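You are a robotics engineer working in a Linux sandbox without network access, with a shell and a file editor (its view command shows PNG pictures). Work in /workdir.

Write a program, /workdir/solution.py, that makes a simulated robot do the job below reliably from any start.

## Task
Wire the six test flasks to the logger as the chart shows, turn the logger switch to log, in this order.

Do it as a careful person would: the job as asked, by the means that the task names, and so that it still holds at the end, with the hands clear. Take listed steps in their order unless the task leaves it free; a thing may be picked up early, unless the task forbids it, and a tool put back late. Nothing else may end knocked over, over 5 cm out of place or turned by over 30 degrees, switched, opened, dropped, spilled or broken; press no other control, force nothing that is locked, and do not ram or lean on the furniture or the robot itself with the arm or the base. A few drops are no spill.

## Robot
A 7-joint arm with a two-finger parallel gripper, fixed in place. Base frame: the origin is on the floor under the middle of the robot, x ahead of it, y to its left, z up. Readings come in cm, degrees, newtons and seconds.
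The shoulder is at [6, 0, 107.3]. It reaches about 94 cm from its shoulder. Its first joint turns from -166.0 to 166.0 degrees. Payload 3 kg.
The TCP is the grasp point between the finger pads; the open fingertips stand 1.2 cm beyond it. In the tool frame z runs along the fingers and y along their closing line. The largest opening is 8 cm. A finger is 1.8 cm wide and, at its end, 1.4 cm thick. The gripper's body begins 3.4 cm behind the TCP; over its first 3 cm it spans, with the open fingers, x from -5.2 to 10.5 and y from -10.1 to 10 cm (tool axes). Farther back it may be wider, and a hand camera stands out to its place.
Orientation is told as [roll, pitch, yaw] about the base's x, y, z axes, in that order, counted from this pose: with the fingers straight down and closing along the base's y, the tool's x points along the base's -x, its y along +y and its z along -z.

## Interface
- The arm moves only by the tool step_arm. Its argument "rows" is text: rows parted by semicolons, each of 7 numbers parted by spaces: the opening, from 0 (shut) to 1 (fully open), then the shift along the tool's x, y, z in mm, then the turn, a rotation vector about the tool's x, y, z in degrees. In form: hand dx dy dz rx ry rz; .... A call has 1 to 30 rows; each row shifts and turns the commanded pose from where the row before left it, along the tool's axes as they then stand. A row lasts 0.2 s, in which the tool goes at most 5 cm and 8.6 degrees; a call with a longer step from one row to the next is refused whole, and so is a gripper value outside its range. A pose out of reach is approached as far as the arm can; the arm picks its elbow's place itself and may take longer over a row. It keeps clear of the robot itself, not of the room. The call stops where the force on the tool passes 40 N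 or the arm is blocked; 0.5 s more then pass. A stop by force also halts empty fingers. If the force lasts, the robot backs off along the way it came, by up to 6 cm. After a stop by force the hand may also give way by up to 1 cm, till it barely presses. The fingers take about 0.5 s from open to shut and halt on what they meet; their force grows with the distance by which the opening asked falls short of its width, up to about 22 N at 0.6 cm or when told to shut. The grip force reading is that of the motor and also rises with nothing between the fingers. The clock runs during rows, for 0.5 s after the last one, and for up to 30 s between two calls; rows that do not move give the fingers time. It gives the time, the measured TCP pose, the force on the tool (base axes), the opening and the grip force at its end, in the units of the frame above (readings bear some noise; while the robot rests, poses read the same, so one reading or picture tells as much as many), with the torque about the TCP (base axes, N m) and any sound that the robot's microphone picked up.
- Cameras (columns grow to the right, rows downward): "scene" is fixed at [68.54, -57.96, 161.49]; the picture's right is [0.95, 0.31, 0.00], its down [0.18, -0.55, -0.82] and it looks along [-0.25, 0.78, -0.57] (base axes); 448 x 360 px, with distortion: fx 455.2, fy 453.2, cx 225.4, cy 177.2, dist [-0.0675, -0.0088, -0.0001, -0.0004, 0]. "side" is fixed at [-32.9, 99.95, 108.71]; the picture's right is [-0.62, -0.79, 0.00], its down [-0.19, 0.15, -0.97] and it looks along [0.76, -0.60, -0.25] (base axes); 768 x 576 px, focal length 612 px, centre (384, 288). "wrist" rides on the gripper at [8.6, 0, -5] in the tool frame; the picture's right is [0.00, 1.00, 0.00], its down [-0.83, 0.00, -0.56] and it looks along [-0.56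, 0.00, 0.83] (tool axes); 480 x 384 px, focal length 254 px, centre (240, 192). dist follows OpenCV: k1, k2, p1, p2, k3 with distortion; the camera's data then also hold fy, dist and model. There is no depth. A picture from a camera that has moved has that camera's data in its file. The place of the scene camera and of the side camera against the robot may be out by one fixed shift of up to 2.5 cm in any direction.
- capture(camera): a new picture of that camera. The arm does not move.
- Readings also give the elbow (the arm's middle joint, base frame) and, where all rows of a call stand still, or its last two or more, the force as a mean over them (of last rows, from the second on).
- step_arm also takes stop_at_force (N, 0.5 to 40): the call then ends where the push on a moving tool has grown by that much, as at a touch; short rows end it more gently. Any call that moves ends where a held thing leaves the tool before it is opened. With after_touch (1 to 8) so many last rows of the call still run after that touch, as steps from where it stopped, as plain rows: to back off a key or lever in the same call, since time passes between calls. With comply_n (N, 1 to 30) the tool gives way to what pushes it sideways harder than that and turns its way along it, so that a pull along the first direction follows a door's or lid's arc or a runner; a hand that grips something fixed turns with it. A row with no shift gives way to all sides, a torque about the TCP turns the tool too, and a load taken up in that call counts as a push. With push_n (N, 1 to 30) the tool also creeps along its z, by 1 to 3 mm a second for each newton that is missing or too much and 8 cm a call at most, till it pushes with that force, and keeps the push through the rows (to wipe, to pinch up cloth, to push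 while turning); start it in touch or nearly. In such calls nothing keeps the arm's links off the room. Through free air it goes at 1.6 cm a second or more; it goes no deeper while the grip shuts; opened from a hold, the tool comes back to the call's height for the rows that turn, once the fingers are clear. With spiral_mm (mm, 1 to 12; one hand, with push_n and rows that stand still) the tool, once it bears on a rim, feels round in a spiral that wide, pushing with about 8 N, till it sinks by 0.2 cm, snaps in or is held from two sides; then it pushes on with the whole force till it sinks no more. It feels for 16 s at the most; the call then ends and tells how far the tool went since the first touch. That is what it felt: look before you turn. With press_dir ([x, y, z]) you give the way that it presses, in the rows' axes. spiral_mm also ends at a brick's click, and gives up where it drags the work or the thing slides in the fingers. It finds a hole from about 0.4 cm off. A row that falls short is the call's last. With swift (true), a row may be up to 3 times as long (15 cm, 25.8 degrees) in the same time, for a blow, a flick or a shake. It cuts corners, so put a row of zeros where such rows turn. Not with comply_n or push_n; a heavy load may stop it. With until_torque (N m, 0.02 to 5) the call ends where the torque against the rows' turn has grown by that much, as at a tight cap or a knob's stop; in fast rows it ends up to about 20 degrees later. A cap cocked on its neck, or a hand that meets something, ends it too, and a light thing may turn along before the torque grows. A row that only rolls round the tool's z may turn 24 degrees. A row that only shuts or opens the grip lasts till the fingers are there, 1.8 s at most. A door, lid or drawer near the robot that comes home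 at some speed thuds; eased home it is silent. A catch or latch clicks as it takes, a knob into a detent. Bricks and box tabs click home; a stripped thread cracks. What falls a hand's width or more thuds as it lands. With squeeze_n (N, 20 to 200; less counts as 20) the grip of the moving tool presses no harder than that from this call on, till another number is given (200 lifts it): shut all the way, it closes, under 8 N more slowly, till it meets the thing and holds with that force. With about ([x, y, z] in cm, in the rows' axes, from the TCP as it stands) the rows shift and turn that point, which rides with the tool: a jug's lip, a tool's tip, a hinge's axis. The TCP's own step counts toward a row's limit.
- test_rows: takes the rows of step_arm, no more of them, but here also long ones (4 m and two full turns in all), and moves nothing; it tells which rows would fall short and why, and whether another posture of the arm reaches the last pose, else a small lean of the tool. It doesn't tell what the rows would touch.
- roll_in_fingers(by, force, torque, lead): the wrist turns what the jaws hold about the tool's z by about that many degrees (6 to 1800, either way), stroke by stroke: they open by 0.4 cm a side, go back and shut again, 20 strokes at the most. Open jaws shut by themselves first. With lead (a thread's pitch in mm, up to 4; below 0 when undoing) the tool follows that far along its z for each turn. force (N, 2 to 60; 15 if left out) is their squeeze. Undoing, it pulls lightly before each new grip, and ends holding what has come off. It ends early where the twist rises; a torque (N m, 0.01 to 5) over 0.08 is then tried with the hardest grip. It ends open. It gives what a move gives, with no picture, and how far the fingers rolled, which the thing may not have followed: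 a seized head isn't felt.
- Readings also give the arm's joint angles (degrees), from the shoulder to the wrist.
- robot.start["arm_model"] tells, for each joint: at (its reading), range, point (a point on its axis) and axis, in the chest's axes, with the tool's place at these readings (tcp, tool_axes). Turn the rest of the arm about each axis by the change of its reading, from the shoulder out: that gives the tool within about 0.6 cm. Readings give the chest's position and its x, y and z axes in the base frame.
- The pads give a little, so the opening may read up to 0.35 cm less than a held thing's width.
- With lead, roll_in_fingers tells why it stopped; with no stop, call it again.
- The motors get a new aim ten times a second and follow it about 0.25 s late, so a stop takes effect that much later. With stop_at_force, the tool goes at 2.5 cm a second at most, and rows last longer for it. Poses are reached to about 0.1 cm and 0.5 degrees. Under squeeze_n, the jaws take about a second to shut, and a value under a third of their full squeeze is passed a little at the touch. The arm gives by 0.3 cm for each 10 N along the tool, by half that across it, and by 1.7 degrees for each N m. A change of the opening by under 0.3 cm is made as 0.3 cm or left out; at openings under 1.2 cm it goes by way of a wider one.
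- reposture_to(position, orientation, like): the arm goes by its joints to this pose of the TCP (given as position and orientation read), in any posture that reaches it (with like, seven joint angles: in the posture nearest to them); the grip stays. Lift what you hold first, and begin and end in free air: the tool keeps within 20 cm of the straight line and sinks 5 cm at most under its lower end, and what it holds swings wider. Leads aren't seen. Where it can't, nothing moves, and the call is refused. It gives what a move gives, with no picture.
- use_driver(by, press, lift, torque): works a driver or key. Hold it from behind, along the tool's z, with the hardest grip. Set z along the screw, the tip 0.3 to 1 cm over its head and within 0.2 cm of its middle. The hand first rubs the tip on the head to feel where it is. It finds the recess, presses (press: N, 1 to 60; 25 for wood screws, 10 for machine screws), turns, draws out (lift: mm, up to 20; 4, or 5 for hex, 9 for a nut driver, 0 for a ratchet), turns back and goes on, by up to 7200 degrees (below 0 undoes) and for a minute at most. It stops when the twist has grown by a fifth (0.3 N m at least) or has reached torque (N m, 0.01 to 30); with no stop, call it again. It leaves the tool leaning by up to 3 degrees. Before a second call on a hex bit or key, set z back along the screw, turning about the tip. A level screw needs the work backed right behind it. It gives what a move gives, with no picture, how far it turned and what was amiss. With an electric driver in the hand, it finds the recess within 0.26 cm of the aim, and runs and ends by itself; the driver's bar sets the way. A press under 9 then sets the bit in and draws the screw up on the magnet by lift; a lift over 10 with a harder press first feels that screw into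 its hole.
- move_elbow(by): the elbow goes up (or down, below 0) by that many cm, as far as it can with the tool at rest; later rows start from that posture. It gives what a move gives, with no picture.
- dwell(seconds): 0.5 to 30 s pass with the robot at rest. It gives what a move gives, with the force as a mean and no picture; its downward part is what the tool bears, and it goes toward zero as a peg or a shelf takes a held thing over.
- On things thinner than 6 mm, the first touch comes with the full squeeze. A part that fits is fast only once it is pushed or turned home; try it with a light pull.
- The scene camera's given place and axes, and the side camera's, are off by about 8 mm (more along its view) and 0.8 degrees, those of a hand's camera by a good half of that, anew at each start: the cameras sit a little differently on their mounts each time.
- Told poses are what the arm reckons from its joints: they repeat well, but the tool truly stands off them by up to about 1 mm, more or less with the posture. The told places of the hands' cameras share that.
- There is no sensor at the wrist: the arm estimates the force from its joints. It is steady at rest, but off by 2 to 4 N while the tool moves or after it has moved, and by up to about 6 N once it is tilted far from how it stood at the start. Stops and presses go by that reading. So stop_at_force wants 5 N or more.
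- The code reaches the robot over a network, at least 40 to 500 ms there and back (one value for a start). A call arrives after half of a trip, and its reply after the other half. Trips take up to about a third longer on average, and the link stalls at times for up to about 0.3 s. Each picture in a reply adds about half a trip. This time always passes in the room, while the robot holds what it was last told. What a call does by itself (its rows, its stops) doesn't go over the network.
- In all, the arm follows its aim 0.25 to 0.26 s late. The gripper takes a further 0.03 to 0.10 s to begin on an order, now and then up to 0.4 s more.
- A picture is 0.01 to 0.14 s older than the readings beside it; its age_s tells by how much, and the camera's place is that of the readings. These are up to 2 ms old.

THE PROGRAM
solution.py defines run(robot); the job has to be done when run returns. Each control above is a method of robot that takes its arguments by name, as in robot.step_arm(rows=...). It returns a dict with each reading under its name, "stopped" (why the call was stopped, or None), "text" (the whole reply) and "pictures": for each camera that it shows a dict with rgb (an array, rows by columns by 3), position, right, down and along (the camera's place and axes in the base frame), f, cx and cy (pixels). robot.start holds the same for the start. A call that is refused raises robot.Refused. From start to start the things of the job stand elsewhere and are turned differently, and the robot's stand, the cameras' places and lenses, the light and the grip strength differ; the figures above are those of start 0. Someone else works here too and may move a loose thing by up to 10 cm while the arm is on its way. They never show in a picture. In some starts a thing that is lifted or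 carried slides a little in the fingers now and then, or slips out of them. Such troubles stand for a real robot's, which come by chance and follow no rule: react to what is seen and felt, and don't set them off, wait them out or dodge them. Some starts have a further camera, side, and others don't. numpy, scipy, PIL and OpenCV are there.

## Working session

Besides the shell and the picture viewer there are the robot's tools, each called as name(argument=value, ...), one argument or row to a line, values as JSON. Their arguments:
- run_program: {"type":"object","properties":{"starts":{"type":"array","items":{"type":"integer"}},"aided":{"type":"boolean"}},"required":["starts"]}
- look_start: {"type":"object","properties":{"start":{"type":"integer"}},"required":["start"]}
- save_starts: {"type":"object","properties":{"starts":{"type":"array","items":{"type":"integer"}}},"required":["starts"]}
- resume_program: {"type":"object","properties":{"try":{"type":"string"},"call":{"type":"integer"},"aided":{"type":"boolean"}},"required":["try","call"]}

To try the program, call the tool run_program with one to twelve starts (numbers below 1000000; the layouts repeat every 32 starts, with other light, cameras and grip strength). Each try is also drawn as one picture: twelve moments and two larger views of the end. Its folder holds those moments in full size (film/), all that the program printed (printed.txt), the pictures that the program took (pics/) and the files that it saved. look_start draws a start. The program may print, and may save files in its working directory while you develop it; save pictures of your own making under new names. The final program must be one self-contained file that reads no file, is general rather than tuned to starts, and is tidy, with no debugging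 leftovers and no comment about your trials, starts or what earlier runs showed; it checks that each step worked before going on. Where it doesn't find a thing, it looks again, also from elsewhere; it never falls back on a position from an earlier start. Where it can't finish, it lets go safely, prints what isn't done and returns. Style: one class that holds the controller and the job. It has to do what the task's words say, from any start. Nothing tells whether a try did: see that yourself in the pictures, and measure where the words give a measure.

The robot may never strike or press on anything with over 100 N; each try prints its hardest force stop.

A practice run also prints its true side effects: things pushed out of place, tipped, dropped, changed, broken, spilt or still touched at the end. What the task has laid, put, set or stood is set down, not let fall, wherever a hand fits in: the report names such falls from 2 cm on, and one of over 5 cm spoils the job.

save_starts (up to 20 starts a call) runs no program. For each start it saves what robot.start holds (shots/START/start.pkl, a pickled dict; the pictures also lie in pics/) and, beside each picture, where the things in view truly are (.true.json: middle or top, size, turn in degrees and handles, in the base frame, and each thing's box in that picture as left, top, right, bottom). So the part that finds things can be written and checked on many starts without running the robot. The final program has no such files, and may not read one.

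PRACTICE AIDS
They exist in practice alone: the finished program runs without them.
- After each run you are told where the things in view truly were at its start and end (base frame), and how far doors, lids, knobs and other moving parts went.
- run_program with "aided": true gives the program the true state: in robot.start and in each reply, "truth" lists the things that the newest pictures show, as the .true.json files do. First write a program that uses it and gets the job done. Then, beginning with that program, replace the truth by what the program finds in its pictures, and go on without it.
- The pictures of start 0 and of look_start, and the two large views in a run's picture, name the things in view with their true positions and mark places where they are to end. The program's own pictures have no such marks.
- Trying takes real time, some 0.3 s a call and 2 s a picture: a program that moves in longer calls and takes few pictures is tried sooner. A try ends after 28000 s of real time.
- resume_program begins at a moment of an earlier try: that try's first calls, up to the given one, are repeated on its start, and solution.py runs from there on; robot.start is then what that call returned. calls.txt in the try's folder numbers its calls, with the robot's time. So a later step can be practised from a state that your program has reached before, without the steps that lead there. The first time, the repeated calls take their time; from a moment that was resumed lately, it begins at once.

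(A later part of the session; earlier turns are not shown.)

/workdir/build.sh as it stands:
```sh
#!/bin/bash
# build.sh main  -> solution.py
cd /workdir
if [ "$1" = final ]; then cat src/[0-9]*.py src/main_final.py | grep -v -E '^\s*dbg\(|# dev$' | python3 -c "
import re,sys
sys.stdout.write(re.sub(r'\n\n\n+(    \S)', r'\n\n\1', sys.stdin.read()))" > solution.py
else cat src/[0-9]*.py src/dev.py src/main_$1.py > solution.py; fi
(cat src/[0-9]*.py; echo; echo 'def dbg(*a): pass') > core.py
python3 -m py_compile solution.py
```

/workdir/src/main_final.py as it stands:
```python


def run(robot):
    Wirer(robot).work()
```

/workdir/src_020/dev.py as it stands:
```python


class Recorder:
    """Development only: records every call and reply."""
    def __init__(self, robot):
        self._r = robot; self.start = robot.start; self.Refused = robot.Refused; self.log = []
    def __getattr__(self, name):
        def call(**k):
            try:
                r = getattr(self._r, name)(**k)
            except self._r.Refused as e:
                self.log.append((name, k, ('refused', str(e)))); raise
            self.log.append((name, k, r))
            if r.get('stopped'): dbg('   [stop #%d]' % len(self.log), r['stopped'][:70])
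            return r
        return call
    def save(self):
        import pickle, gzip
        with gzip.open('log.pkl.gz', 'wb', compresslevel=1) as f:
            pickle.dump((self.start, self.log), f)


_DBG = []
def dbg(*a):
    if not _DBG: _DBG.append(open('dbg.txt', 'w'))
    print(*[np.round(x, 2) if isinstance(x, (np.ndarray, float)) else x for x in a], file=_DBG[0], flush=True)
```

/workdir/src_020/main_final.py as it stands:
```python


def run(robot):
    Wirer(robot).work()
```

```bash
cd /workdir && ./build.sh final && wc -l solution.py && awk 'length>120{print FILENAME": "FNR": "length}' solution.py; python3 -m pyflakes solution.py 2>&1 | head; sed -n 1,450p solution.py
```

```text
1383 solution.py
solution.py: 898: 122
python3.13: No module named pyflakes
"""Wire six test flasks to a logger as the chart shows, then turn the logger's switch to LOG.

Lengths are in cm and angles in degrees. Nearly everything is worked out in the rig frame: its
origin is on the bench under the middle of the logger's front, x points into the logger, y to
the left and z up.
"""
from collections import Counter
from contextlib import suppress
from functools import partial
from itertools import product
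from types import SimpleNamespace

import cv2
import numpy as np
from scipy import ndimage
from scipy.optimize import least_squares, linear_sum_assignment
from scipy.spatial import cKDTree
from scipy.spatial.transform import Rotation


def turn(axis, angle):
    """The matrix of a rotation about x, y or z."""
    return Rotation.from_euler(axis, angle, degrees=True).as_matrix()


def grid(xs, ys, zs):
    """All points with these coordinates."""
    return np.array([(x, y, z) for x in xs for y in ys for z in zs], float)


def ramp(value, low, high):
    """0 at low and 1 at high, level beyond them."""
    return np.clip((value - low) / (high - low), 0, 1)


def wrap(angle):
    """The same angle between -180 and 180."""
    return (angle + 180) % 360 - 180


def sample(image, uv):
    """Bilinear values of an image at pixel places of any shape (..., 2)."""
    at = [uv[..., 1], uv[..., 0]]
    if image.ndim == 2:
        return ndimage.map_coordinates(image, at, order=1, mode='nearest')
    return np.stack([sample(image[..., k], uv) for k in range(image.shape[2])], -1)


class Wirer:
    """Finds the rig, reads its chart, plugs in the leads and turns the switch."""

    # The rig's dimensions.
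    BENCH_HEIGHT = 73.0
    CHANNELS = grid([0], [10, 6, 2, -2, -6, -10], [4.0])
    FLASKS = grid([-0.05], [37, 28.5, 20, -20, -28.5, -37], [15.0])
    KNOB = np.array([6.0, 0.0, 11.2])
    EDGE = -30.0
    CHART_COLUMNS = (-0.92, 2.16)
    # Opposite corners of the logger, of the two rows of flasks and of their base boards.
    SOLIDS = np.array([[(0, -13, -1), (12, 13, 8.2)],
                       [(-0.2, 16.5, -1), (10, 40.5, 18)], [(-0.2, -40.5, -1), (10, -16.5, 18)],
                       [(-1.3, 15.5, -1), (10, 41.5, 0.9)], [(-1.3, -41.5, -1), (10, -15.5, 0.9)]])
    # Half the size of a plug's body, and the leads' colours as multiples of the bench's.
    PLUG = np.array([1.5, 0.65, 0.65])
    PLUG_ROUNDING = 0.15
    CABLE = 0.22
    SLEEVE = ((-1.5, 0.43), (-2.6, 0.22))
    COLOURS = {'red': (2.28, 0.57, 0.43), 'orange': (2.72, 1.09, 0.33), 'yellow': (2.67, 1.72, 0.38),
               'green': (0.70, 1.35, 0.63), 'blue': (0.66, 0.88, 1.42), 'white': (2.77, 2.10, 1.73)}
    BLACK = (0.46, 0.36, 0.31)
    # The robot's dimensions.
    SHOULDER = np.array([6.0, 0.0, 107.3])
    FINGERS_DOWN = np.diag([-1.0, 1.0, -1.0])
    HAND = np.r_[grid([-1.7, 1.7], [-10.1, -7.5, 7.5, 10.1], [-4, -9]),
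                 grid([-2.8, 2.8], [-5, -2.5, 2.5, 5], [-4.5, -9]),
                 grid([-5.2], [-1.7, 0, 1.7], [-4.3, -9]), grid([10.5], [-2, 0, 2], [-5.5, -8]),
                 grid([-0.9, 0.9], [-2.4, 0, 2.4], [1.3])]
    GRIP_Z = 1.85
    GRIPPED = 1.23
    PINCH_Z = 1.4
    PINCH_OPENING = 1.6
    PINCHED = 0.35
    UNSAFE = 3.0
    REACH = 69.0
    MOST_YAW = 165.0
    # Where the TCP stands, and the hand's tilt, to look over the bench.
    LOOKOUTS = [((-15, y, 24), -14) for y in (0, 31, -31)] + [((-8, y, 26), -5) for y in (0, 20, -20, 42, -42)]

    def __init__(self, robot):
        self.robot = robot
        self.reading = robot.start
        self.origin, self.axes = np.zeros(3), np.eye(3)
        self.aim = self.measured()
        self.opening = robot.start['grip_width']
        self.mount = np.zeros(6)
        self.bias = np.zeros(3)
        self.bench = None
        self.sockets = []
        self.heard = set()
        self.missed = []
        self.doubt = None
        self.moves = dict.fromkeys(self.COLOURS, 0)
        self.detours = 0
        place, axes = self.camera_data(robot.start['pictures']['wrist'])
        self.tool_in_camera = (self.aim[0] - place) @ axes, axes.T @ self.aim[1]

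    # ---------------------------------------------------------------- motion

    def measured(self):
        """The TCP's place and axes in the base frame."""
        axes = Rotation.from_euler('xyz', self.reading['orientation'], degrees=True).as_matrix()
        return np.array(self.reading['position'], float), axes @ self.FINGERS_DOWN

    def tool(self):
        """The TCP's place and axes in the rig frame."""
        place, axes = self.measured()
        return (place - self.origin) @ self.axes, self.axes.T @ axes

    def hand(self, yaw=0.0, tilt=0.0, roll=0.0):
        """Tool axes in the rig frame; tilt swings the fingertips ahead, roll to the left."""
        return turn('z', yaw) @ turn('x', roll) @ turn('y', -tilt) @ self.FINGERS_DOWN

    def stretch(self, place, axes):
        """The least distance from shoulder to wrist that a tool pose needs."""
        flange = self.origin + self.axes @ (place - 20.7 * axes[:, 2]) - self.SHOULDER
        along = flange @ self.axes @ axes[:, 2]
        return np.hypot(np.sqrt(max(flange @ flange - along ** 2, 0)) - 8.8, along)

    def bearing(self, place):
        """The direction of a point of the rig frame from the shoulder, in the base frame."""
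        x, y, _ = self.origin + self.axes @ place - self.SHOULDER
        return np.degrees(np.arctan2(y, x))

    def least_yaw(self, place):
        """How far clockwise the last joint lets the hand turn at a place."""
        return self.bearing(place) - self.rig_pose()[3] - 105

    def headroom(self, place, axes, retreat=0):
        """How far the hand stays from the logger, the flask racks and the plugs that stick in them, in
        a tool pose and while it draws back from there along its fingers."""
        solids = np.array([*self.SOLIDS, *(socket.place + [[-4.1, -1.3, -0.65], [0, 1.3, 0.65]]
                                           for socket in self.sockets if socket.filled)])
        swept = (self.HAND[:, None] - grid([0], [0], np.arange(retreat + 1))).reshape(-1, 3)
        points = (place + swept @ axes.T)[:, None]
        return np.maximum(solids[:, 0] - points, points - solids[:, 1]).max(2).min()

    def send(self, rows, **options):
        """Runs rows of (shift in cm, turn), both in tool axes. Tells whether they all ran."""
        for first in range(0, len(rows), 30):
            part = rows[first:first + 30]
            text = '; '.join(' '.join(f'{v:.4f}' for v in (min(self.opening / 8, 1), *shift * 10, *rotation))
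                             for shift, rotation in part)
            self.reading = self.robot.step_arm(rows=text, **options)
            self.heard.update(sound for sound in ('snap', 'click') if sound in str(self.reading.get('heard')))
            place, axes = self.aim
            for shift, rotation in part:
                place = place + axes @ shift
                axes = axes @ Rotation.from_rotvec(rotation, degrees=True).as_matrix()
            self.aim = place, axes
            if self.reading['stopped']:
                self.aim = self.measured()
                return False
        return True

    def move(self, *poses, step=4.0, swing=7.0, settle=False, **options):
        """Goes in straight lines through tool poses (place, axes) of the rig frame. With settle,
        the arm comes to full rest, and later moves count from where it then stands."""
        rows, (place, axes) = [], self.aim
        for goal, goal_axes in poses:
            goal, goal_axes = self.origin + self.axes @ np.asarray(goal, float), self.axes @ goal_axes
            rotation = Rotation.from_matrix(axes.T @ goal_axes).as_rotvec(degrees=True)
            count = int(max(np.linalg.norm(goal - place) / step, np.linalg.norm(rotation) / swing)) + 1
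            for k in range(count):
                now = axes @ Rotation.from_rotvec(rotation * k / count, degrees=True).as_matrix()
                rows.append((now.T @ (goal - place) / count, rotation / count))
            place, axes = goal, goal_axes
        arrived = self.send(rows + [(np.zeros(3), np.zeros(3))] * 2 * settle, **options)
        if settle:
            self.aim = self.measured()
        return arrived

    def shift(self, by, **options):
        """Shifts the commanded pose by a vector of the rig frame."""
        place, axes = self.aim
        return self.move(((place - self.origin) @ self.axes + by, self.axes.T @ axes), **options)

    def grip(self, opening):
        """Opens or shuts the fingers and tells how far apart they ended."""
        self.opening = opening
        if not self.send([(np.zeros(3), np.zeros(3))]):
            self.send([(np.zeros(3), np.zeros(3))])
        return self.reading['grip_width']

    def straighten(self, place, axes):
        """Brings the arm back to the posture with the elbow on top, if it has strayed from that or from a
        pose in free air. The camera's calibration holds for that posture."""
        if abs(self.reading['joint angles'][2]) < 30 and np.linalg.norm(self.tool()[0] - place) < 1:
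            return
        bearing, place = self.bearing(place), self.origin + self.axes @ place
        angles = Rotation.from_matrix(self.axes @ axes @ self.FINGERS_DOWN).as_euler('xyz', degrees=True)
        with suppress(self.robot.Refused):
            self.reading = self.robot.reposture_to(position=place.tolist(), orientation=angles.tolist(),
                                                   like=[bearing, 10, 0, 130, 0, 50, wrap(bearing - angles[2])])
            self.aim = self.measured()

    def travel(self, place, axes):
        """Goes to a pose above the rig by way of free air."""
        here, held = self.tool()
        way = [(here - held[:, 2] * (20 - here[2]) / -held[2, 2], held)] if here[2] < 19 else []
        if self.move(*way, (place, axes), settle=True):
            self.straighten(place, axes)
    # ---------------------------------------------------------------- cameras

    @staticmethod
    def camera_data(picture):
        left, _, right = np.linalg.svd(np.array([picture[k] for k in ('right', 'down', 'along')], float).T)
        return np.array(picture['position'], float), left @ right

    def view(self, picture, on_hand=True):
        """A picture with its camera's told pose and the fingers' opening."""
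        rgb, (place, axes) = np.asarray(picture['rgb'], np.float32), self.camera_data(picture)
        return SimpleNamespace(
            rgb=rgb, grey=rgb.mean(2), place=place, axes=axes, on_hand=on_hand, dist=picture.get('dist'),
            focal=np.array([picture['f'], picture.get('fy', picture['f'])]),
            centre=np.array([picture['cx'], picture['cy']]) - 0.5, width=self.reading['grip_width'])

    def look(self, camera='wrist'):
        return self.view(self.robot.capture(camera=camera)['pictures'][camera], camera == 'wrist')

    def camera(self, view):
        """The camera's place and axes in the rig frame, with its mounting error taken out."""
        place, axes = view.place, view.axes
        if view.on_hand:
            place = place + axes @ self.mount[:3]
            axes = axes @ Rotation.from_rotvec(self.mount[3:], degrees=True).as_matrix()
        return (place - self.origin) @ self.axes, self.axes.T @ axes

    def tool_of(self, view):
        """The tool's pose in the rig frame when a picture was taken."""
        place, axes = self.tool_in_camera
        return (view.place + view.axes @ place - self.origin) @ self.axes, self.axes.T @ view.axes @ axes

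    def project(self, view, points):
        place, axes = self.camera(view)
        local = (points - place) @ axes
        flat = local[..., :2] / np.maximum(local[..., 2:], 0.5)
        if view.dist is not None:
            r2 = np.minimum((flat ** 2).sum(-1, keepdims=True), 1)
            flat = flat * (1 + view.dist[0] * r2 + view.dist[1] * r2 ** 2)
        return flat * view.focal + view.centre

    def pixels_per_cm(self, view, point):
        place, axes = self.camera(view)
        return view.focal[0] / max((point - place) @ axes[:, 2], 1)

    def on_plane(self, view, uv, axis, value):
        """Where the wrist camera's rays meet the plane on which one rig coordinate has a value."""
        place, axes = self.camera(view)
        flat = (np.asarray(uv, float) - view.centre) / view.focal
        rays = np.concatenate([flat, np.ones_like(flat[..., :1])], -1) @ axes.T
        return place + rays * ((value - place[axis]) / rays[..., axis])[..., None]

    @staticmethod
    def inside(view, uv, margin=0):
        size = np.array(view.grey.shape[::-1])
        return np.all((uv >= margin) & (uv <= size - 1 - margin), -1)

    # ---------------------------------------------------------------- finding the rig

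    def set_rig(self, pose):
        self.origin, self.axes = np.array(pose[:3], float), turn('z', pose[3])

    def rig_pose(self):
        return np.r_[self.origin, np.degrees(np.arctan2(self.axes[1, 0], self.axes[0, 0]))]

    def guess_rig(self, views):
        """The rig's pose, to a few cm: where its blue, light, dark and wooden parts fit best."""
        flasks, corners = self.FLASKS[:, 1], [-41, -33, -24, -16, 16, 24, 33, 41]
        parts = [(0, 2.0, np.r_[grid([-2.5], range(-40, 41, 5), [0]), grid([-1.2], range(-10, 11, 5), [0])]),
                 (0, 1.0, grid([-12, -20], range(-40, 41, 10), [0])),
                 (0, 0.5, grid([1, 6], [-44, 44], [0])),
                 (1, 2.0, np.r_[grid([1.5, 10.5], [-11.5, -6, 0, 6, 11.5], [8.2]),
                                grid([0], [-11.5, -4, 4, 11.5], [1.5])]),
                 (1, 1.0, grid([3], flasks, [8.5])),
                 (2, 2.0, np.r_[grid([1.2, 3.5], flasks, [17]), grid([2], flasks, [14])]),
                 (2, 0.4, grid([6], [0], [9.5])),
                 (3, 1.0, grid([-0.8], corners, [0.8]))]
        points = np.vstack([p for _, _, p in parts])
        kinds = np.concatenate([[kind] * len(p) for kind, _, p in parts])
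        weights = np.concatenate([[weight / len(p)] * len(p) for _, weight, p in parts])

        def materials(view, blur):
            log = np.log(view.rgb + 4)
            cold, level = log[..., 2] - log[..., 0], log.mean(2) - np.median(log.mean(2))
            return cv2.GaussianBlur(np.dstack([
                ramp(cold, 0.05, 0.2) * ramp(level, -1, -0.7),
                ramp(level, 0.1, 0.4) * ramp(np.abs(cold + 0.1), 0.45, 0.3),
                ramp(level, -0.25, -0.55) * ramp(np.abs(cold), 0.5, 0.35),
                ramp(cold, -0.4, -0.6)]), (0, 0), blur)

        def score(poses, maps):
            cos, sin = np.cos(np.radians(poses[:, 3:])), np.sin(np.radians(poses[:, 3:]))
            placed = poses[:, None, :3] + np.stack([cos * points[:, 0] - sin * points[:, 1],
                                                    sin * points[:, 0] + cos * points[:, 1],
                                                    0 * cos + points[:, 2]], -1)
            total = 0
            for view, found in zip(views, maps):
                uv = self.project(view, (placed - self.origin) @ self.axes)
                seen = self.inside(view, uv)
                pixel = np.rint(uv * seen[..., None]).astype(int)
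                total = total + ((found[pixel[..., 1], pixel[..., 0], kinds] - 0.4) * seen) @ weights
            return total

        ahead, aside, yaw = grid(np.arange(45, 96, 2.5), np.arange(-35, 36, 2.5), np.arange(-90, 91, 4)).T
        cos, sin = np.cos(np.radians(yaw)), np.sin(np.radians(yaw))
        poses = np.c_[ahead * cos - aside * sin, ahead * sin + aside * cos, 0 * yaw + self.BENCH_HEIGHT, yaw]
        maps = [materials(view, 3) for view in views]
        scores = np.concatenate([score(part, maps) for part in np.array_split(poses, 12)])
        poses = poses[np.argsort(-scores)[:30]]
        maps, random = [materials(view, 1.2) for view in views], np.random.default_rng(0)
        for spread in (1.5, 1, 0.7, 0.5, 0.3):
            near = np.repeat(poses, 30, 0) + random.normal(size=(900, 4)) * spread * [1, 1, 0, 1.5]
            poses = np.vstack([poses, near])
            poses = poses[np.argsort(-score(poses, maps))[:30]]
        return poses[:10].mean(0)

    @staticmethod
    def dot_map(view, radius):
        """How much darker each spot of this radius is than all of its surroundings."""
        smooth = cv2.GaussianBlur(view.grey, (0, 0), max(0.35 * radius, 0.5))
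        reach = 1.7 * radius + 1.2
        rows, columns = np.mgrid[-int(reach) - 1:int(reach) + 2, -int(reach) - 1:int(reach) + 2]
        around = cv2.erode(smooth, (np.abs(np.hypot(rows, columns) - reach) < 0.6).astype(np.uint8))
        return (around - smooth) / (around + 8)

    @staticmethod
    def dot_centre(view, uv, radius):
        """The middle of a dark spot to a fraction of a pixel."""
        reach = int(1.6 * radius + 2)
        rows, columns = np.mgrid[-reach:reach + 1, -reach:reach + 1]
        offsets = np.dstack([columns, rows]).astype(float)
        for _ in range(4):
            patch = sample(view.grey, uv + offsets)
            dark = np.maximum(0.5 * (np.percentile(patch, 60) + patch.min()) + 2 - patch, 0)
            dark *= np.hypot(rows, columns) < 1.5 * radius + 1
            uv = uv + np.tensordot(dark, offsets, 2) / max(dark.sum(), 1e-6)
        return uv

    def find_channels(self, view, slack):
        """Pixel places of the logger's six sockets, sought within slack cm of where they are believed to be."""
        radius = 0.25 * self.pixels_per_cm(view, self.CHANNELS.mean(0))
        dots = self.dot_map(view, radius)
        rows, columns = np.nonzero((dots > 0.06) & (dots >= cv2.dilate(dots, np.ones((5, 5), np.uint8))))
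        uv, strength = np.c_[columns, rows].astype(float), dots[rows, columns]
        places = self.on_plane(view, uv, 2, self.CHANNELS[0, 2])
        ends = [np.flatnonzero(np.linalg.norm(places - end, axis=1) < slack) for end in self.CHANNELS[[0, -1]]]
        best, best_score = None, 0
        for first in ends[0]:
            for last in ends[1]:
                if abs(np.linalg.norm(places[first] - places[last]) - 20) > 2:
                    continue
                gaps = np.linalg.norm(np.linspace(places[first], places[last], 6)[:, None] - places, axis=2)
                chosen = gaps.argmin(1)
                score = np.sum(strength[chosen] * ramp(gaps.min(1), 0.6, 0.1))
                if gaps.min(1).max() < 0.4 and score > best_score:
                    best, best_score = chosen, score
        return None if best is None else np.array([self.dot_centre(view, uv[k], radius) for k in best])

    def pad_edges(self, view):
        """Points on the edges between the dark pads and the light fingers, in the rig frame, each
        with a point just beside it on the light side."""
        points = []
        for side in (-1, 1):
            points += [(0.84, side * (view.width / 2 + 0.795), z) for z in np.linspace(-0.4, 0.7, 12)]
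            points += [(x, side * (view.width / 2 + 0.675), -0.55) for x in np.linspace(-0.65, 0.65, 12)]
        points = np.array(points)
        ways = np.tile(np.repeat([[0, 0, 0.1], [0.1, 0, 0]], 12, 0), (2, 1))
        place, axes = self.tool_of(view)
        points, ways = place + points @ axes.T, ways @ axes.T
        along = self.project(view, points + ways) - self.project(view, points)
        normals = along[:, ::-1] * [1, -1] / np.linalg.norm(along, axis=1, keepdims=True)
        return points, normals * (np.sign(normals[:, 0]) * np.repeat([-1, 1], 24))[:, None]

    def find_pads(self, view):
        """Where the pads' edges lie in a picture: pixel places and the edges' normals."""
        points, normals = self.pad_edges(view)
        log = cv2.GaussianBlur(np.log(view.grey + 8), (0, 0), 0.8)
        best = np.zeros(3)
        for steps in (np.arange(-1.3, 1.31, 0.1), np.arange(-0.1, 0.11, 0.025)):
            shifts = best + grid(steps, steps, steps)
            uv = self.project(view, points + shifts[:, None])
            contrast = np.minimum(sample(log, uv + 2 * normals) - sample(log, uv - 2 * normals), 0.7)
            best = shifts[contrast.sum(1).argmax()]
        uv, across = self.project(view, points + best), np.arange(-4, 4.1, 0.25)
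        slope = np.gradient(sample(view.grey, uv[:, None] + across[:, None] * normals[:, None]), axis=1)
        slope = np.maximum(slope - 0.3 * slope.max(1, keepdims=True), 0) + 1e-9
        return uv + normals * (slope @ across / slope.sum(1))[:, None], normals

    def adjust(self, sightings, pads):
        """Fits the rig's pose and the wrist camera's mounting error to all that was seen."""
        def misfit(values):
            self.set_rig(values[:4])
            self.mount = values[4:]
            parts = [(self.project(view, self.CHANNELS) - uv).ravel() for view, uv in sightings]
            for view, (uv, normals) in pads:
                parts.append(((self.project(view, self.pad_edges(view)[0]) - uv) * normals).sum(1))
            return np.concatenate(parts + [self.mount * 0.4, [0.1 * (values[2] - self.BENCH_HEIGHT)]])

        fit = least_squares(misfit, np.r_[self.rig_pose(), self.mount], loss='soft_l1', f_scale=0.5)
        return np.sqrt(np.mean(misfit(fit.x) ** 2))

    def find_rig(self):
        """Locates the rig and calibrates the wrist camera on the logger's sockets and the finger pads. Gives a
        close picture of the logger's front."""
        views = [self.view(self.robot.start['pictures'][name], name == 'wrist') for name in ('scene', 'wrist')]
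        stations = [((-12, 0, 22), 0, 20), ((-8, 0, 13), 0, 18), ((-9, 6, 17), -20, 8),
                    ((-9, -6, 17), 20, 8), ((-6, 0, 21), 0, 8)]
        self.grip(8)
        for attempt in range(4):
            self.set_rig(self.guess_rig(views))
            sightings, pads = [], []
            for place, yaw, tilt in stations:
                back = [-2 * attempt, 3 * (attempt % 2), attempt] if not sightings else np.zeros(3)
                self.move((np.add(place, back), self.hand(yaw, tilt)))
                if not sightings:
                    self.straighten(np.add(place, back), self.hand(yaw, tilt))
                view = self.look()
                uv = self.find_channels(view, 2 if sightings else 8)
                if uv is not None:
                    sightings.append((view, uv))
                    if len(pads) < 3:
                        pads.append((view, self.find_pads(view)))
                    error = self.adjust(sightings, pads)
                elif not sightings:
                    break
            if len(sightings) >= 3 and error < 1:
                return sightings[1][0]
            self.mount = np.zeros(6)
            self.move(((-25, 10 * (-1) ** attempt, 38), self.hand()))
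            views = [self.look('scene'), self.look()]
        raise RuntimeError('the logger was not found')

    # ---------------------------------------------------------------- reading the chart

    @staticmethod
    def glyph(patch):
        """The largest dark mark that lies whole in a patch, cut out and brought to one size."""
        dark = np.percentile(patch, 70, axis=1, keepdims=True) - patch
        dark = np.clip(dark / (dark.max() + 1e-6), 0, 1)
        for level in (0.4, 0.55, 0.7):
```

```bash
cd /workdir && sed -n 450,800p solution.py
```

```text
        for level in (0.4, 0.55, 0.7):
            labels, _ = ndimage.label(dark > level)
            sizes = np.bincount(labels.ravel())
            sizes[np.r_[0, labels[0], labels[-1], labels[:, 0], labels[:, -1]]] = 0
            if sizes.max() > 80:
                box = ndimage.find_objects(labels)[sizes.argmax() - 1]
                mark = cv2.GaussianBlur(cv2.resize(dark[box], (15, 20), interpolation=cv2.INTER_AREA), (0, 0), 0.8)
                return (mark - mark.mean()).ravel() / (mark.std() * 300 ** 0.5 + 1e-9)
        return np.zeros(300)

    def label(self, view, socket, light):
        """The glyph that is printed above a socket."""
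        ups, sides = np.mgrid[3.2:0.4:-0.05, 1.6:-1.6:-0.05]
        patch = sample(view.grey, self.project(view, socket + np.dstack([0 * ups, sides, ups])))
        return self.glyph(-patch if light else patch)

    def swatches(self, view):
        """The chart's coloured bars by name: each one's middle and its length along the row, in pixels."""
        rgb = cv2.GaussianBlur(view.rgb, (0, 0), 0.7)
        ink = rgb / (cv2.morphologyEx(rgb, cv2.MORPH_CLOSE, np.ones((25, 5))) + 1)
        labels, _ = ndimage.label(ndimage.binary_opening(np.ptp(ink, axis=2) > 0.2, np.ones((5, 5))))
        bars = []
        for k in 1 + np.flatnonzero(np.bincount(labels.ravel())[1:] > 250):
            pixels = np.argwhere(labels == k)[:, ::-1]
            spreads, ways = np.linalg.eigh(np.cov(pixels.T))
            width, length = np.sqrt(12 * spreads)
            if 4 < length / width < 10 and len(pixels) > 0.9 * width * length and abs(ways[0, 1]) > 0.9:
                way = -length * ways[:, 1] * np.sign(ways[0, 1])
                bars.append((pixels.mean(0), way, np.median(ink[labels == k], 0)))
        names = [name for name in self.COLOURS if name != 'white']
        if len(bars) < len(names):
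            return {}
        seen = np.array([colour for _, _, colour in bars])
        known = np.array([self.COLOURS[name] for name in names]) / self.COLOURS['white']
        likeness = (known / np.linalg.norm(known, axis=1)[:, None]) @ (seen / np.linalg.norm(seen, axis=1)[:, None]).T
        return {names[i]: bars[k][:2] for i, k in zip(*linear_sum_assignment(-likeness))}

    def match_rows(self, view, letters, digits):
        """Reads the chart in one picture. Gives each colour's flask and channel, or None if unsure. The white
        lead's row is the one without a coloured bar."""
        bars = self.swatches(view)
        if not bars:
            return None
        middles = np.array(sorted((middle for middle, _ in bars.values()), key=lambda middle: middle[1]))
        gaps = np.linalg.norm(np.diff(middles, axis=0), axis=1)
        up, widest = np.median(np.diff(middles, axis=0), 0), gaps.argmax()
        even = gaps.max() < 1.5 * gaps.min()
        blanks = [middles[0] - up, middles[-1] + up] if even else [middles[widest:widest + 2].mean(0)]
        ups, sides = np.mgrid[0.75:-0.75:-0.025, -0.5:0.5:0.01]
        for blank in blanks:
            rows = {**bars, 'white': (blank, np.mean([way for _, way in bars.values()], 0))}
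            orders = []
            for labels, column in ((letters, self.CHART_COLUMNS[0]), (digits, self.CHART_COLUMNS[1])):
                marks = [self.glyph(sample(view.grey, middle + (column + sides[..., None]) * way + ups[..., None] * up))
                         for middle, way in rows.values()]
                likeness = np.array(marks) @ np.array(labels).T
                order = linear_sum_assignment(-likeness)[1]
                if np.sum((likeness.argmax(1) == order) & (likeness.max(1) > 0.6)) >= 5:
                    orders.append(order)
            if len(orders) == 2:
                return {name: (flask, channel) for name, flask, channel in zip(rows, *orders)}
        return None

    def read_chart(self, logger_view):
        """Lists the twelve sockets, each with the colour of its lead. The chart's letters and digits
        are matched with those on the flasks and on the logger."""
        digits = [self.label(logger_view, socket, False) for socket in self.CHANNELS]
        for attempt in range(3):
            letters = []
            for rack in (self.FLASKS[:3], self.FLASKS[3:]):
                self.move(((-8 - attempt, rack[1, 1], 23 + attempt), self.hand(0, 25)), settle=True)
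                view = self.look()
                letters += [self.label(view, socket, True) for socket in rack]
            for place, tilt in (((-2, 0, 42), 26), ((-6, -5, 38), 34), ((0, 5, 46), 22)):
                self.move((np.add(place, [-attempt, 0, attempt]), self.hand(0, tilt)), settle=True)
                rows = self.match_rows(self.look(), letters, digits)
                if rows:
                    return [SimpleNamespace(colour=colour, name=name, place=place, filled=False, tries=0)
                            for colour, (flask, channel) in rows.items()
                            for name, place in ((f'channel {channel + 1}', self.CHANNELS[channel]),
                                                (f'flask {"ABCDEF"[flask]}', self.FLASKS[flask]))]
            self.move(((-9 - attempt, 0, 24), self.hand(0, 10)), ((-9 - attempt, 0, 15), self.hand(0, 22)), settle=True)
            logger_view = self.look()
            digits = [self.label(logger_view, socket, False) for socket in self.CHANNELS]
            self.shift([0, 0, 9])
        raise RuntimeError('the chart could not be read')

    # ---------------------------------------------------------------- seeing plugs and cables

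    def learn_bench(self, view):
        """Takes the bench's colour, against which all other colours are judged."""
        uv = self.project(view, grid(np.arange(-22, -2, 0.5), np.arange(-25, 25, 0.5), [0]))
        self.bench = np.median(sample(view.rgb, uv[self.inside(view, uv)]), 0)

    def paint(self, view):
        """Adds maps to a view: how much of each pixel has each lead's colour, and how much is black.
        A pixel is taken for a blend of one colour with the bench's, in more or less light."""
        def features(rgb, oddness):
            log = np.log(rgb + 25)
            return np.c_[log - 0.8 * log.mean(1, keepdims=True), oddness]

        tints = np.array([*self.COLOURS.values(), self.BLACK])
        kind, share, light = grid(range(len(tints)), np.linspace(0, 1, 11), np.linspace(-1.1, 0.3, 15)).T
        plain, tinted = (np.minimum((self.bench + 2) * tint * np.exp(light)[:, None] - 2, 255)
                         for tint in (1, tints[kind.astype(int)]))
        blends = plain + (tinted - plain) * share[:, None]
        pixels = cv2.GaussianBlur(view.rgb, (0, 0), 0.7).reshape(-1, 3)
        oddness = np.maximum(-0.06 * light, 0.25 * light)
        nearest = cKDTree(features(blends, oddness)).query(features(pixels, 0 * pixels[:, 0]))[1]
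        kind, share = (values[nearest].reshape(view.grey.shape) for values in (kind, share))
        votes = [cv2.GaussianBlur(share ** 2 * (kind == k), (0, 0), 0.9) for k in range(len(tints))]
        kind, share = np.argmax(votes, 0), np.float32(ramp(share, 0.25, 0.75))
        *maps, view.black = (share * (kind == k) for k in range(len(tints)))
        view.colour, view.leads = dict(zip(self.COLOURS, maps)), sum(maps)
        return view

    def outline(self, view, centres, axes):
        """Pixel places, outward normals and weights along the outlines of plug bodies in several poses."""
        half = self.PLUG - self.PLUG_ROUNDING
        signs = np.array([np.roll([0, first, second], k) for k, count in enumerate((7, 3, 3))
                          for first in (-1, 1) for second in (-1, 1) for _ in range(count)])
        spread = np.concatenate([np.tile(np.linspace(-1, 1, 2 * count + 1)[1::2], 4) for count in (7, 3, 3)])
        ways = 1 - np.abs(signs)
        points = centres[:, None] + np.einsum('nij,kj->nki', axes, (signs + ways * spread[:, None]) * half)
        uv = self.project(view, points)
        along = self.project(view, points + 0.1 * np.einsum('nij,kj->nki', axes, ways)) - uv
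        length = np.linalg.norm(along, axis=2) + 1e-9
        normals = along[..., ::-1] * [1, -1] / length[..., None]
        normals *= np.sign(((uv - self.project(view, centres)[:, None]) * normals).sum(2, keepdims=True))
        eye = np.einsum('ni,nij->nj', self.camera(view)[0] - centres, axes)
        on_outline = (signs * eye[:, None] > half).sum(2) == 1
        uv = uv + normals * self.PLUG_ROUNDING * self.pixels_per_cm(view, centres[0])
        return uv, normals, on_outline * length * self.inside(view, uv, 1)

    def plug_scores(self, view, colour, poses, reach):
        """How well plugs in these poses (x, y, z, yaw, pitch, roll) fit the edges of a colour."""
        uv, normals, weights = self.outline(view, poses[:, :3], self.plug_axes(poses))
        found = view.colour[colour]
        contrast = sum(sample(found, uv - k * reach * normals) - sample(found, uv + k * reach * normals)
                       for k in (0.4, 1))
        return (contrast * weights).sum(1) / (2 * weights.sum(1) + 1e-9)

    @staticmethod
    def plug_axes(poses):
        return Rotation.from_euler('ZYX', poses[..., 3:] * [1, -1, 1], degrees=True).as_matrix()

    def fit_plug(self, views, colour, pose, spread):
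        """The plug pose near a given one that fits some pictures best, and its score; spread is how far to search."""
        random, scale = np.random.default_rng(0), self.pixels_per_cm(views[0], pose[:3])
        poses = np.array([pose], float)
        for shrink in (1, 0.5, 0.25, 0.12, 0.06, 0.03):
            tried = poses[random.integers(len(poses), size=260 * len(views) ** 2)]
            poses = np.vstack([poses, tried + random.uniform(-1, 1, tried.shape) * spread * shrink])
            reach = max(0.45 * shrink * scale, 1.8)
            scores = np.mean([self.plug_scores(view, colour, poses, reach) for view in views], 0)
            poses = poses[np.argsort(-scores)[:6]]
        return poses[0], scores.max()

    def open_bench(self, view, points):
        """Which points are over the bench, beside the rig, and in plain sight of the camera."""
        each = points[..., None, :]
        on_rig = np.all((each > self.SOLIDS[:, 0] - 0.2) & (each < self.SOLIDS[:, 1] + 0.2), -1)
        return (~on_rig.any(-1) & (points[..., 0] > self.EDGE) & ((points[..., 0] < 0) | (np.abs(points[..., 1]) > 42))
                & self.inside(view, self.project(view, points), 2) & ~self.hidden(view, points))

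    def loose_colour(self, view, colour, cells):
        """How much a picture shows of a colour at some points of the open bench, leaving out plugs in sockets."""
        found = sample(view.colour[colour], self.project(view, cells)) * self.open_bench(view, cells)
        for socket in self.sockets:
            if socket.filled and socket.colour == colour:
                plug = self.project(view, socket.place - grid([1, 2.5, 4, 5.5], [0], [0]))
                for behind in self.on_plane(view, plug, 2, self.PLUG[2]):
                    found[np.linalg.norm(cells - behind, axis=-1) < 1.5] = 0
        return found

    def loose_plugs(self, view):
        """The plugs that lie on the bench in a picture: of each colour, no more than there are empty sockets."""
        xs, ys = np.arange(self.EDGE, 8, 0.2), np.arange(-56, 56, 0.2)
        cells, plugs = grid(xs, ys, [self.PLUG[2]]).reshape(len(xs), len(ys), 3), []
        for colour, count in Counter(socket.colour for socket in self.sockets if not socket.filled).items():
            blobs = cv2.GaussianBlur(self.loose_colour(view, colour, cells), (0, 0), 3.2)
            peaks = (blobs > 0.3) & (blobs >= cv2.dilate(blobs, np.ones((9, 9))))
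            found = [self.read_plug([view], colour, np.r_[centre, 0, 0, 0], [0.8, 0.8, 0, 90, 0, 0])
                     for centre in cells[peaks][np.argsort(-blobs[peaks])[:6]]]
            for plug in sorted(filter(None, found), key=lambda plug: -plug.score):
                if count and all(np.linalg.norm(plug.pose[:3] - other.pose[:3]) > 1.2 for other in plugs):
                    plugs.append(plug)
                    count -= 1
        return plugs

    def hanging_plug(self, views, colour, side):
        """The plug of a colour at whatever height and slant, from pictures taken side by side, or None."""
        cells, votes = grid(np.arange(-26, -1.5, 0.35), side + np.arange(-20, 20, 0.35), np.arange(0.6, 13, 0.5)), 0
        for view in views:
            pixels = np.dstack(np.indices(view.grey.shape)[::-1])
            found = self.loose_colour(view, colour, self.on_plane(view, pixels, 2, self.PLUG[2]))
            votes = votes + sample(cv2.GaussianBlur(found, (0, 0), 5), self.project(view, cells))
        return self.read_plug(views, colour, np.r_[cells[votes.argmax()], 0, 0, 0], [0.8, 0.8, 1, 90, 70, 45])

    def coverage(self, view, colour, pose):
        """How much of a plug's body in some pose shows a colour."""
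        body = pose[:3] + grid([-1.1, -0.4, 0.4, 1.1], [-0.4, 0.4], [0.2]) @ self.plug_axes(pose).T
        return sample(view.colour[colour], self.project(view, body)).mean()

    def read_plug(self, views, colour, pose, spread):
        """The plug that some pictures show near a pose, or None. Its black sleeve and its cable tell the
        tail from the pin."""
        pose, score = self.fit_plug(views, colour, pose, np.array(spread))
        way, tails = self.plug_axes(pose)[:, 0], np.zeros(2)
        for view, (end, sense) in product(views, enumerate((1, -1))):
            sleeve, cable = (self.project(view, pose[:3] - sense * np.outer(along, way))
                             for along in ([2.0, 2.2, 2.4], [3.0, 3.3, 3.6]))
            tails[end] += (ramp(sample(view.grey, sleeve) / self.bench.mean(), 0.95, 0.6).mean()
                           + sample(view.colour[colour], cable).mean()) / len(views)
        way = way if tails[0] >= tails[1] else -way
        pose[3:] = np.degrees([np.arctan2(way[1], way[0]), np.arcsin(way[2]), 0])
        whole = self.inside(views[0], self.project(views[0], pose[:3] + np.outer([-2.6, 2.6], way)), 4).all()
        covered = np.mean([self.coverage(view, colour, pose) for view in views])
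        if whole and score > 0.4 and tails.max() > 0.6 and covered > 0.5:
            return SimpleNamespace(colour=colour, pose=pose, score=score)
        return None

    def hidden(self, view, points):
        """Which points lie behind the fingers in a wrist picture."""
        if not view.on_hand:
            return np.zeros(points.shape[:-1], bool)
        (place, axes), eye = self.tool_of(view), self.camera(view)[0]
        eye, local = (eye - place) @ axes, (points - place) @ axes
        reach = (eye[0] - 1.0) / np.maximum(eye[0] - local[..., 0], 1e-3)
        _, aside, along = np.moveaxis(eye + (local - eye) * reach[..., None], -1, 0)
        flare = np.maximum(-along, 0) * 0.9
        off_finger = np.abs(np.abs(aside) - view.width / 2 - 0.55 - flare / 2)
        return (reach < 1) & (along < 1.7) & (off_finger < 1.1 + flare / 2)

    def held_edges(self, view, poses):
        """Pixel places and normals of the edges of a plug that is seen from behind and above: the two ends
        of its sleeve (the first twelve, with normals out of the black), the front of its top, its flanks
        and its lower rear corners."""
        long, wide, high = self.PLUG - self.PLUG_ROUNDING
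        arcs = [(x, radius * np.sin(a), radius * np.cos(a), 0, sense * np.cos(a), -sense * np.sin(a), 0)
                for (x, radius), sense in zip(self.SLEEVE, (1, -1)) for a in np.linspace(-1.1, 1.1, 6)]
        edges = [(long, y, high + 0.07, 0, 1, 0, 1) for y in np.linspace(-0.35, 0.35, 5)]
        for side in (-1, 1):
            edges += [(x, side * wide, high, -side, 0, 0, 1) for x in (-1.2, -0.8, -0.2)]
            edges += [(-long, side * wide, z, 0, 0, -side, 1) for z in (-0.35, -0.1, 0.15, 0.4)]
            edges += [(-long, side * wide, -high, 0, -1, -side * 0.6, 1)]
        points, axes = np.array(arcs + edges), self.plug_axes(poses).transpose(0, 2, 1)
        places = poses[:, None, :3] + points[:, :3] @ axes
        uv = self.project(view, places)
        along = self.project(view, places + 0.05 * points[:, 3:6] @ axes) - uv
        normals = along[..., ::-1] * [-1, 1] / np.linalg.norm(along, axis=2, keepdims=True)
        place, camera_axes = self.camera(view)
        scale = view.focal[0] / ((places - place) @ camera_axes[:, 2])
        return uv + normals * (self.PLUG_ROUNDING * points[:, 6] * scale)[..., None], normals

    def edge_strengths(self, view, poses, reach):
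        """How clearly a picture shows each of those edges, from 0 to 1, for plugs in several poses; last
        comes how clearly the hue changes at the front edge."""
        image = cv2.GaussianBlur(view.rgb + 15, (0, 0), 0.6) ** 0.5 / 6
        uv, normals = self.held_edges(view, poses)
        sides = np.array([sample(image, uv + sense * reach * normals) for sense in (1, -1)])
        step, hue = (outer - inner for outer, inner in (sides, sides / sides.mean(3, keepdims=True)))
        strength = np.c_[step[:, :12].max(2).clip(0), np.linalg.norm(step[:, 12:], axis=2) / 1.5,
                         2 * np.linalg.norm(hue[:, 12:17], axis=2)]
        return strength / (strength + 1)

    def fit_held(self, view, pose):
        """The pose of the plug between the fingers, sought near the one it is believed to have. The front
        edge is easily confused with shadows and print, so only its hue counts till the last fine steps."""
        spread = np.array([0.5, 0.1, 0.3, 0.5, 10, 1])
        random, poses = np.random.default_rng(0), np.array([pose], float)
        rounds = ((2, 6000, 2.5), (0.5, 2400, 1.8), (0.25, 1200, 1.2), (0.1, 400, 1), (0.04, 300, 1))
        for shrink, count, reach in rounds:
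            tried = poses[random.integers(len(poses), size=count)]
            tried += random.uniform(-1, 1, tried.shape) * spread * shrink * [1, 1, 1, 0, 1, 0]
            poses = np.vstack([poses, tried])
            strengths = self.edge_strengths(view, poses, reach)
            strengths[:, 12:17] *= reach <= 1
            scores = strengths.mean(1) - 0.009 * np.linalg.norm((poses - pose) / spread, axis=1)
            poses = poses[np.argsort(-scores)[:count // 80]]
        return poses[0]

    def trace(self, view, colour, start, headings, length=45):
        """Follows a cable over the bench from a point, also where it passes under other leads. Gives
        points 0.5 cm apart."""
        own = cv2.GaussianBlur(view.colour[colour], (0, 0), 1.0)
        bends = np.array([-26, -15, -6, 0, 6, 15, 26])
        headings = np.array(headings, float)
        paths, gains = np.tile(np.r_[start[:2], self.CABLE], (len(headings), 1, 1)), np.zeros((len(headings), 1))
        for _ in range(2 * length):
            parents = np.repeat(np.arange(len(paths)), len(bends))
            bend = np.tile(bends, len(paths))
            headings = headings[parents] + bend
            angles = np.radians(headings)
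            points = paths[parents, -1] + 0.5 * np.c_[np.cos(angles), np.sin(angles), 0 * angles]
            uv = self.project(view, points)
            support = np.maximum(sample(own, uv), 0.25 * sample(view.leads, uv)) * self.inside(view, uv)
            total = gains[parents, -1] + support - 0.3 - (bend / 55) ** 2
            order = np.argsort(-total)
            cells = np.rint(np.c_[points[:, :2] / 0.15, headings / 12][order])
            distinct = np.unique(cells, axis=0, return_index=True)[1]
            kept = order[np.sort(distinct)[:120]]
            paths = np.hstack([paths[parents[kept]], points[kept, None]])
            headings, gains = headings[kept], np.c_[gains[parents[kept]], total[kept]]
        return paths[0, :gains[0].argmax() + 1]

    @staticmethod
    def crossings(starts, ends, line):
        """Which of some straight stretches cross which pieces of a line, seen from above."""
        def cross(first, second):
            return first[..., 0] * second[..., 1] - first[..., 1] * second[..., 0]

        ways, pieces, gaps = (ends - starts)[:, None], np.diff(line, axis=0), line[:-1] - starts[..., None, :]
        first, second = (cross(gaps, vectors) / (cross(ways, pieces) + 1e-9) for vectors in (pieces, ways))
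        return (first // 1 == 0) & (second // 1 == 0)

    def interruption(self, view, plug, k):
        """How much a cable's colour is broken near its k-th point."""
        cable, offsets = plug.cable, np.linspace(-5, 5, 51)
        line = np.transpose([np.interp(k + 0.5 + offsets, range(len(cable)), values) for values in cable.T])
        aside = np.cross(line[-1] - line[0], [0, 0, 1]) / np.linalg.norm(line[-1] - line[0])
        strip = line[:, None] + np.outer(np.linspace(-0.3, 0.3, 9), aside)
        pixels = sample(np.sqrt(cv2.GaussianBlur(view.rgb, (0, 0), 0.5)), self.project(view, strip))
        expected = np.sqrt(np.minimum(self.bench * self.COLOURS[plug.colour], 255))
        own = np.median(pixels[range(len(line)), np.linalg.norm(pixels - expected, axis=2).argmin(1)], 0)
        return (np.linalg.norm(pixels - own, axis=2).min(1) * ramp(np.abs(offsets), 2, 0.6)).max()

    def covers(self, view, plug):
        """For each other colour, how surely that lead lies over each point of a plug's cable. Of two cables
        that cross, the lower one is the one whose colour is broken more."""
        covers = {colour: ramp(sample(found, self.project(view, plug.cable)), 0.3, 0.6)
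                  for colour, found in view.colour.items() if colour != plug.colour}
        for other in view.plugs:
            if other.colour in covers:
                for k, m in np.argwhere(self.crossings(plug.cable[:-1], plug.cable[1:], other.cable)):
                    breaks = self.interruption(view, plug, k), self.interruption(view, other, m)
                    covers[other.colour][max(k - 2, 0):k + 4] = 0
                    covers[other.colour][k:k + 2] = ramp(breaks[0] / (sum(breaks) + 1e-9), 0.35, 0.6)
        return covers

    # ---------------------------------------------------------------- planning

    def survey(self, place, tilt):
        """Looks down on the bench from a place. Gives the picture, with the loose plugs and their cables."""
        self.opening = 8
        self.travel(place, self.hand(0, tilt))
        view = self.look()
        if self.bench is None:
            self.learn_bench(view)
        view.plugs = self.loose_plugs(self.paint(view))
        for plug in view.plugs:
```

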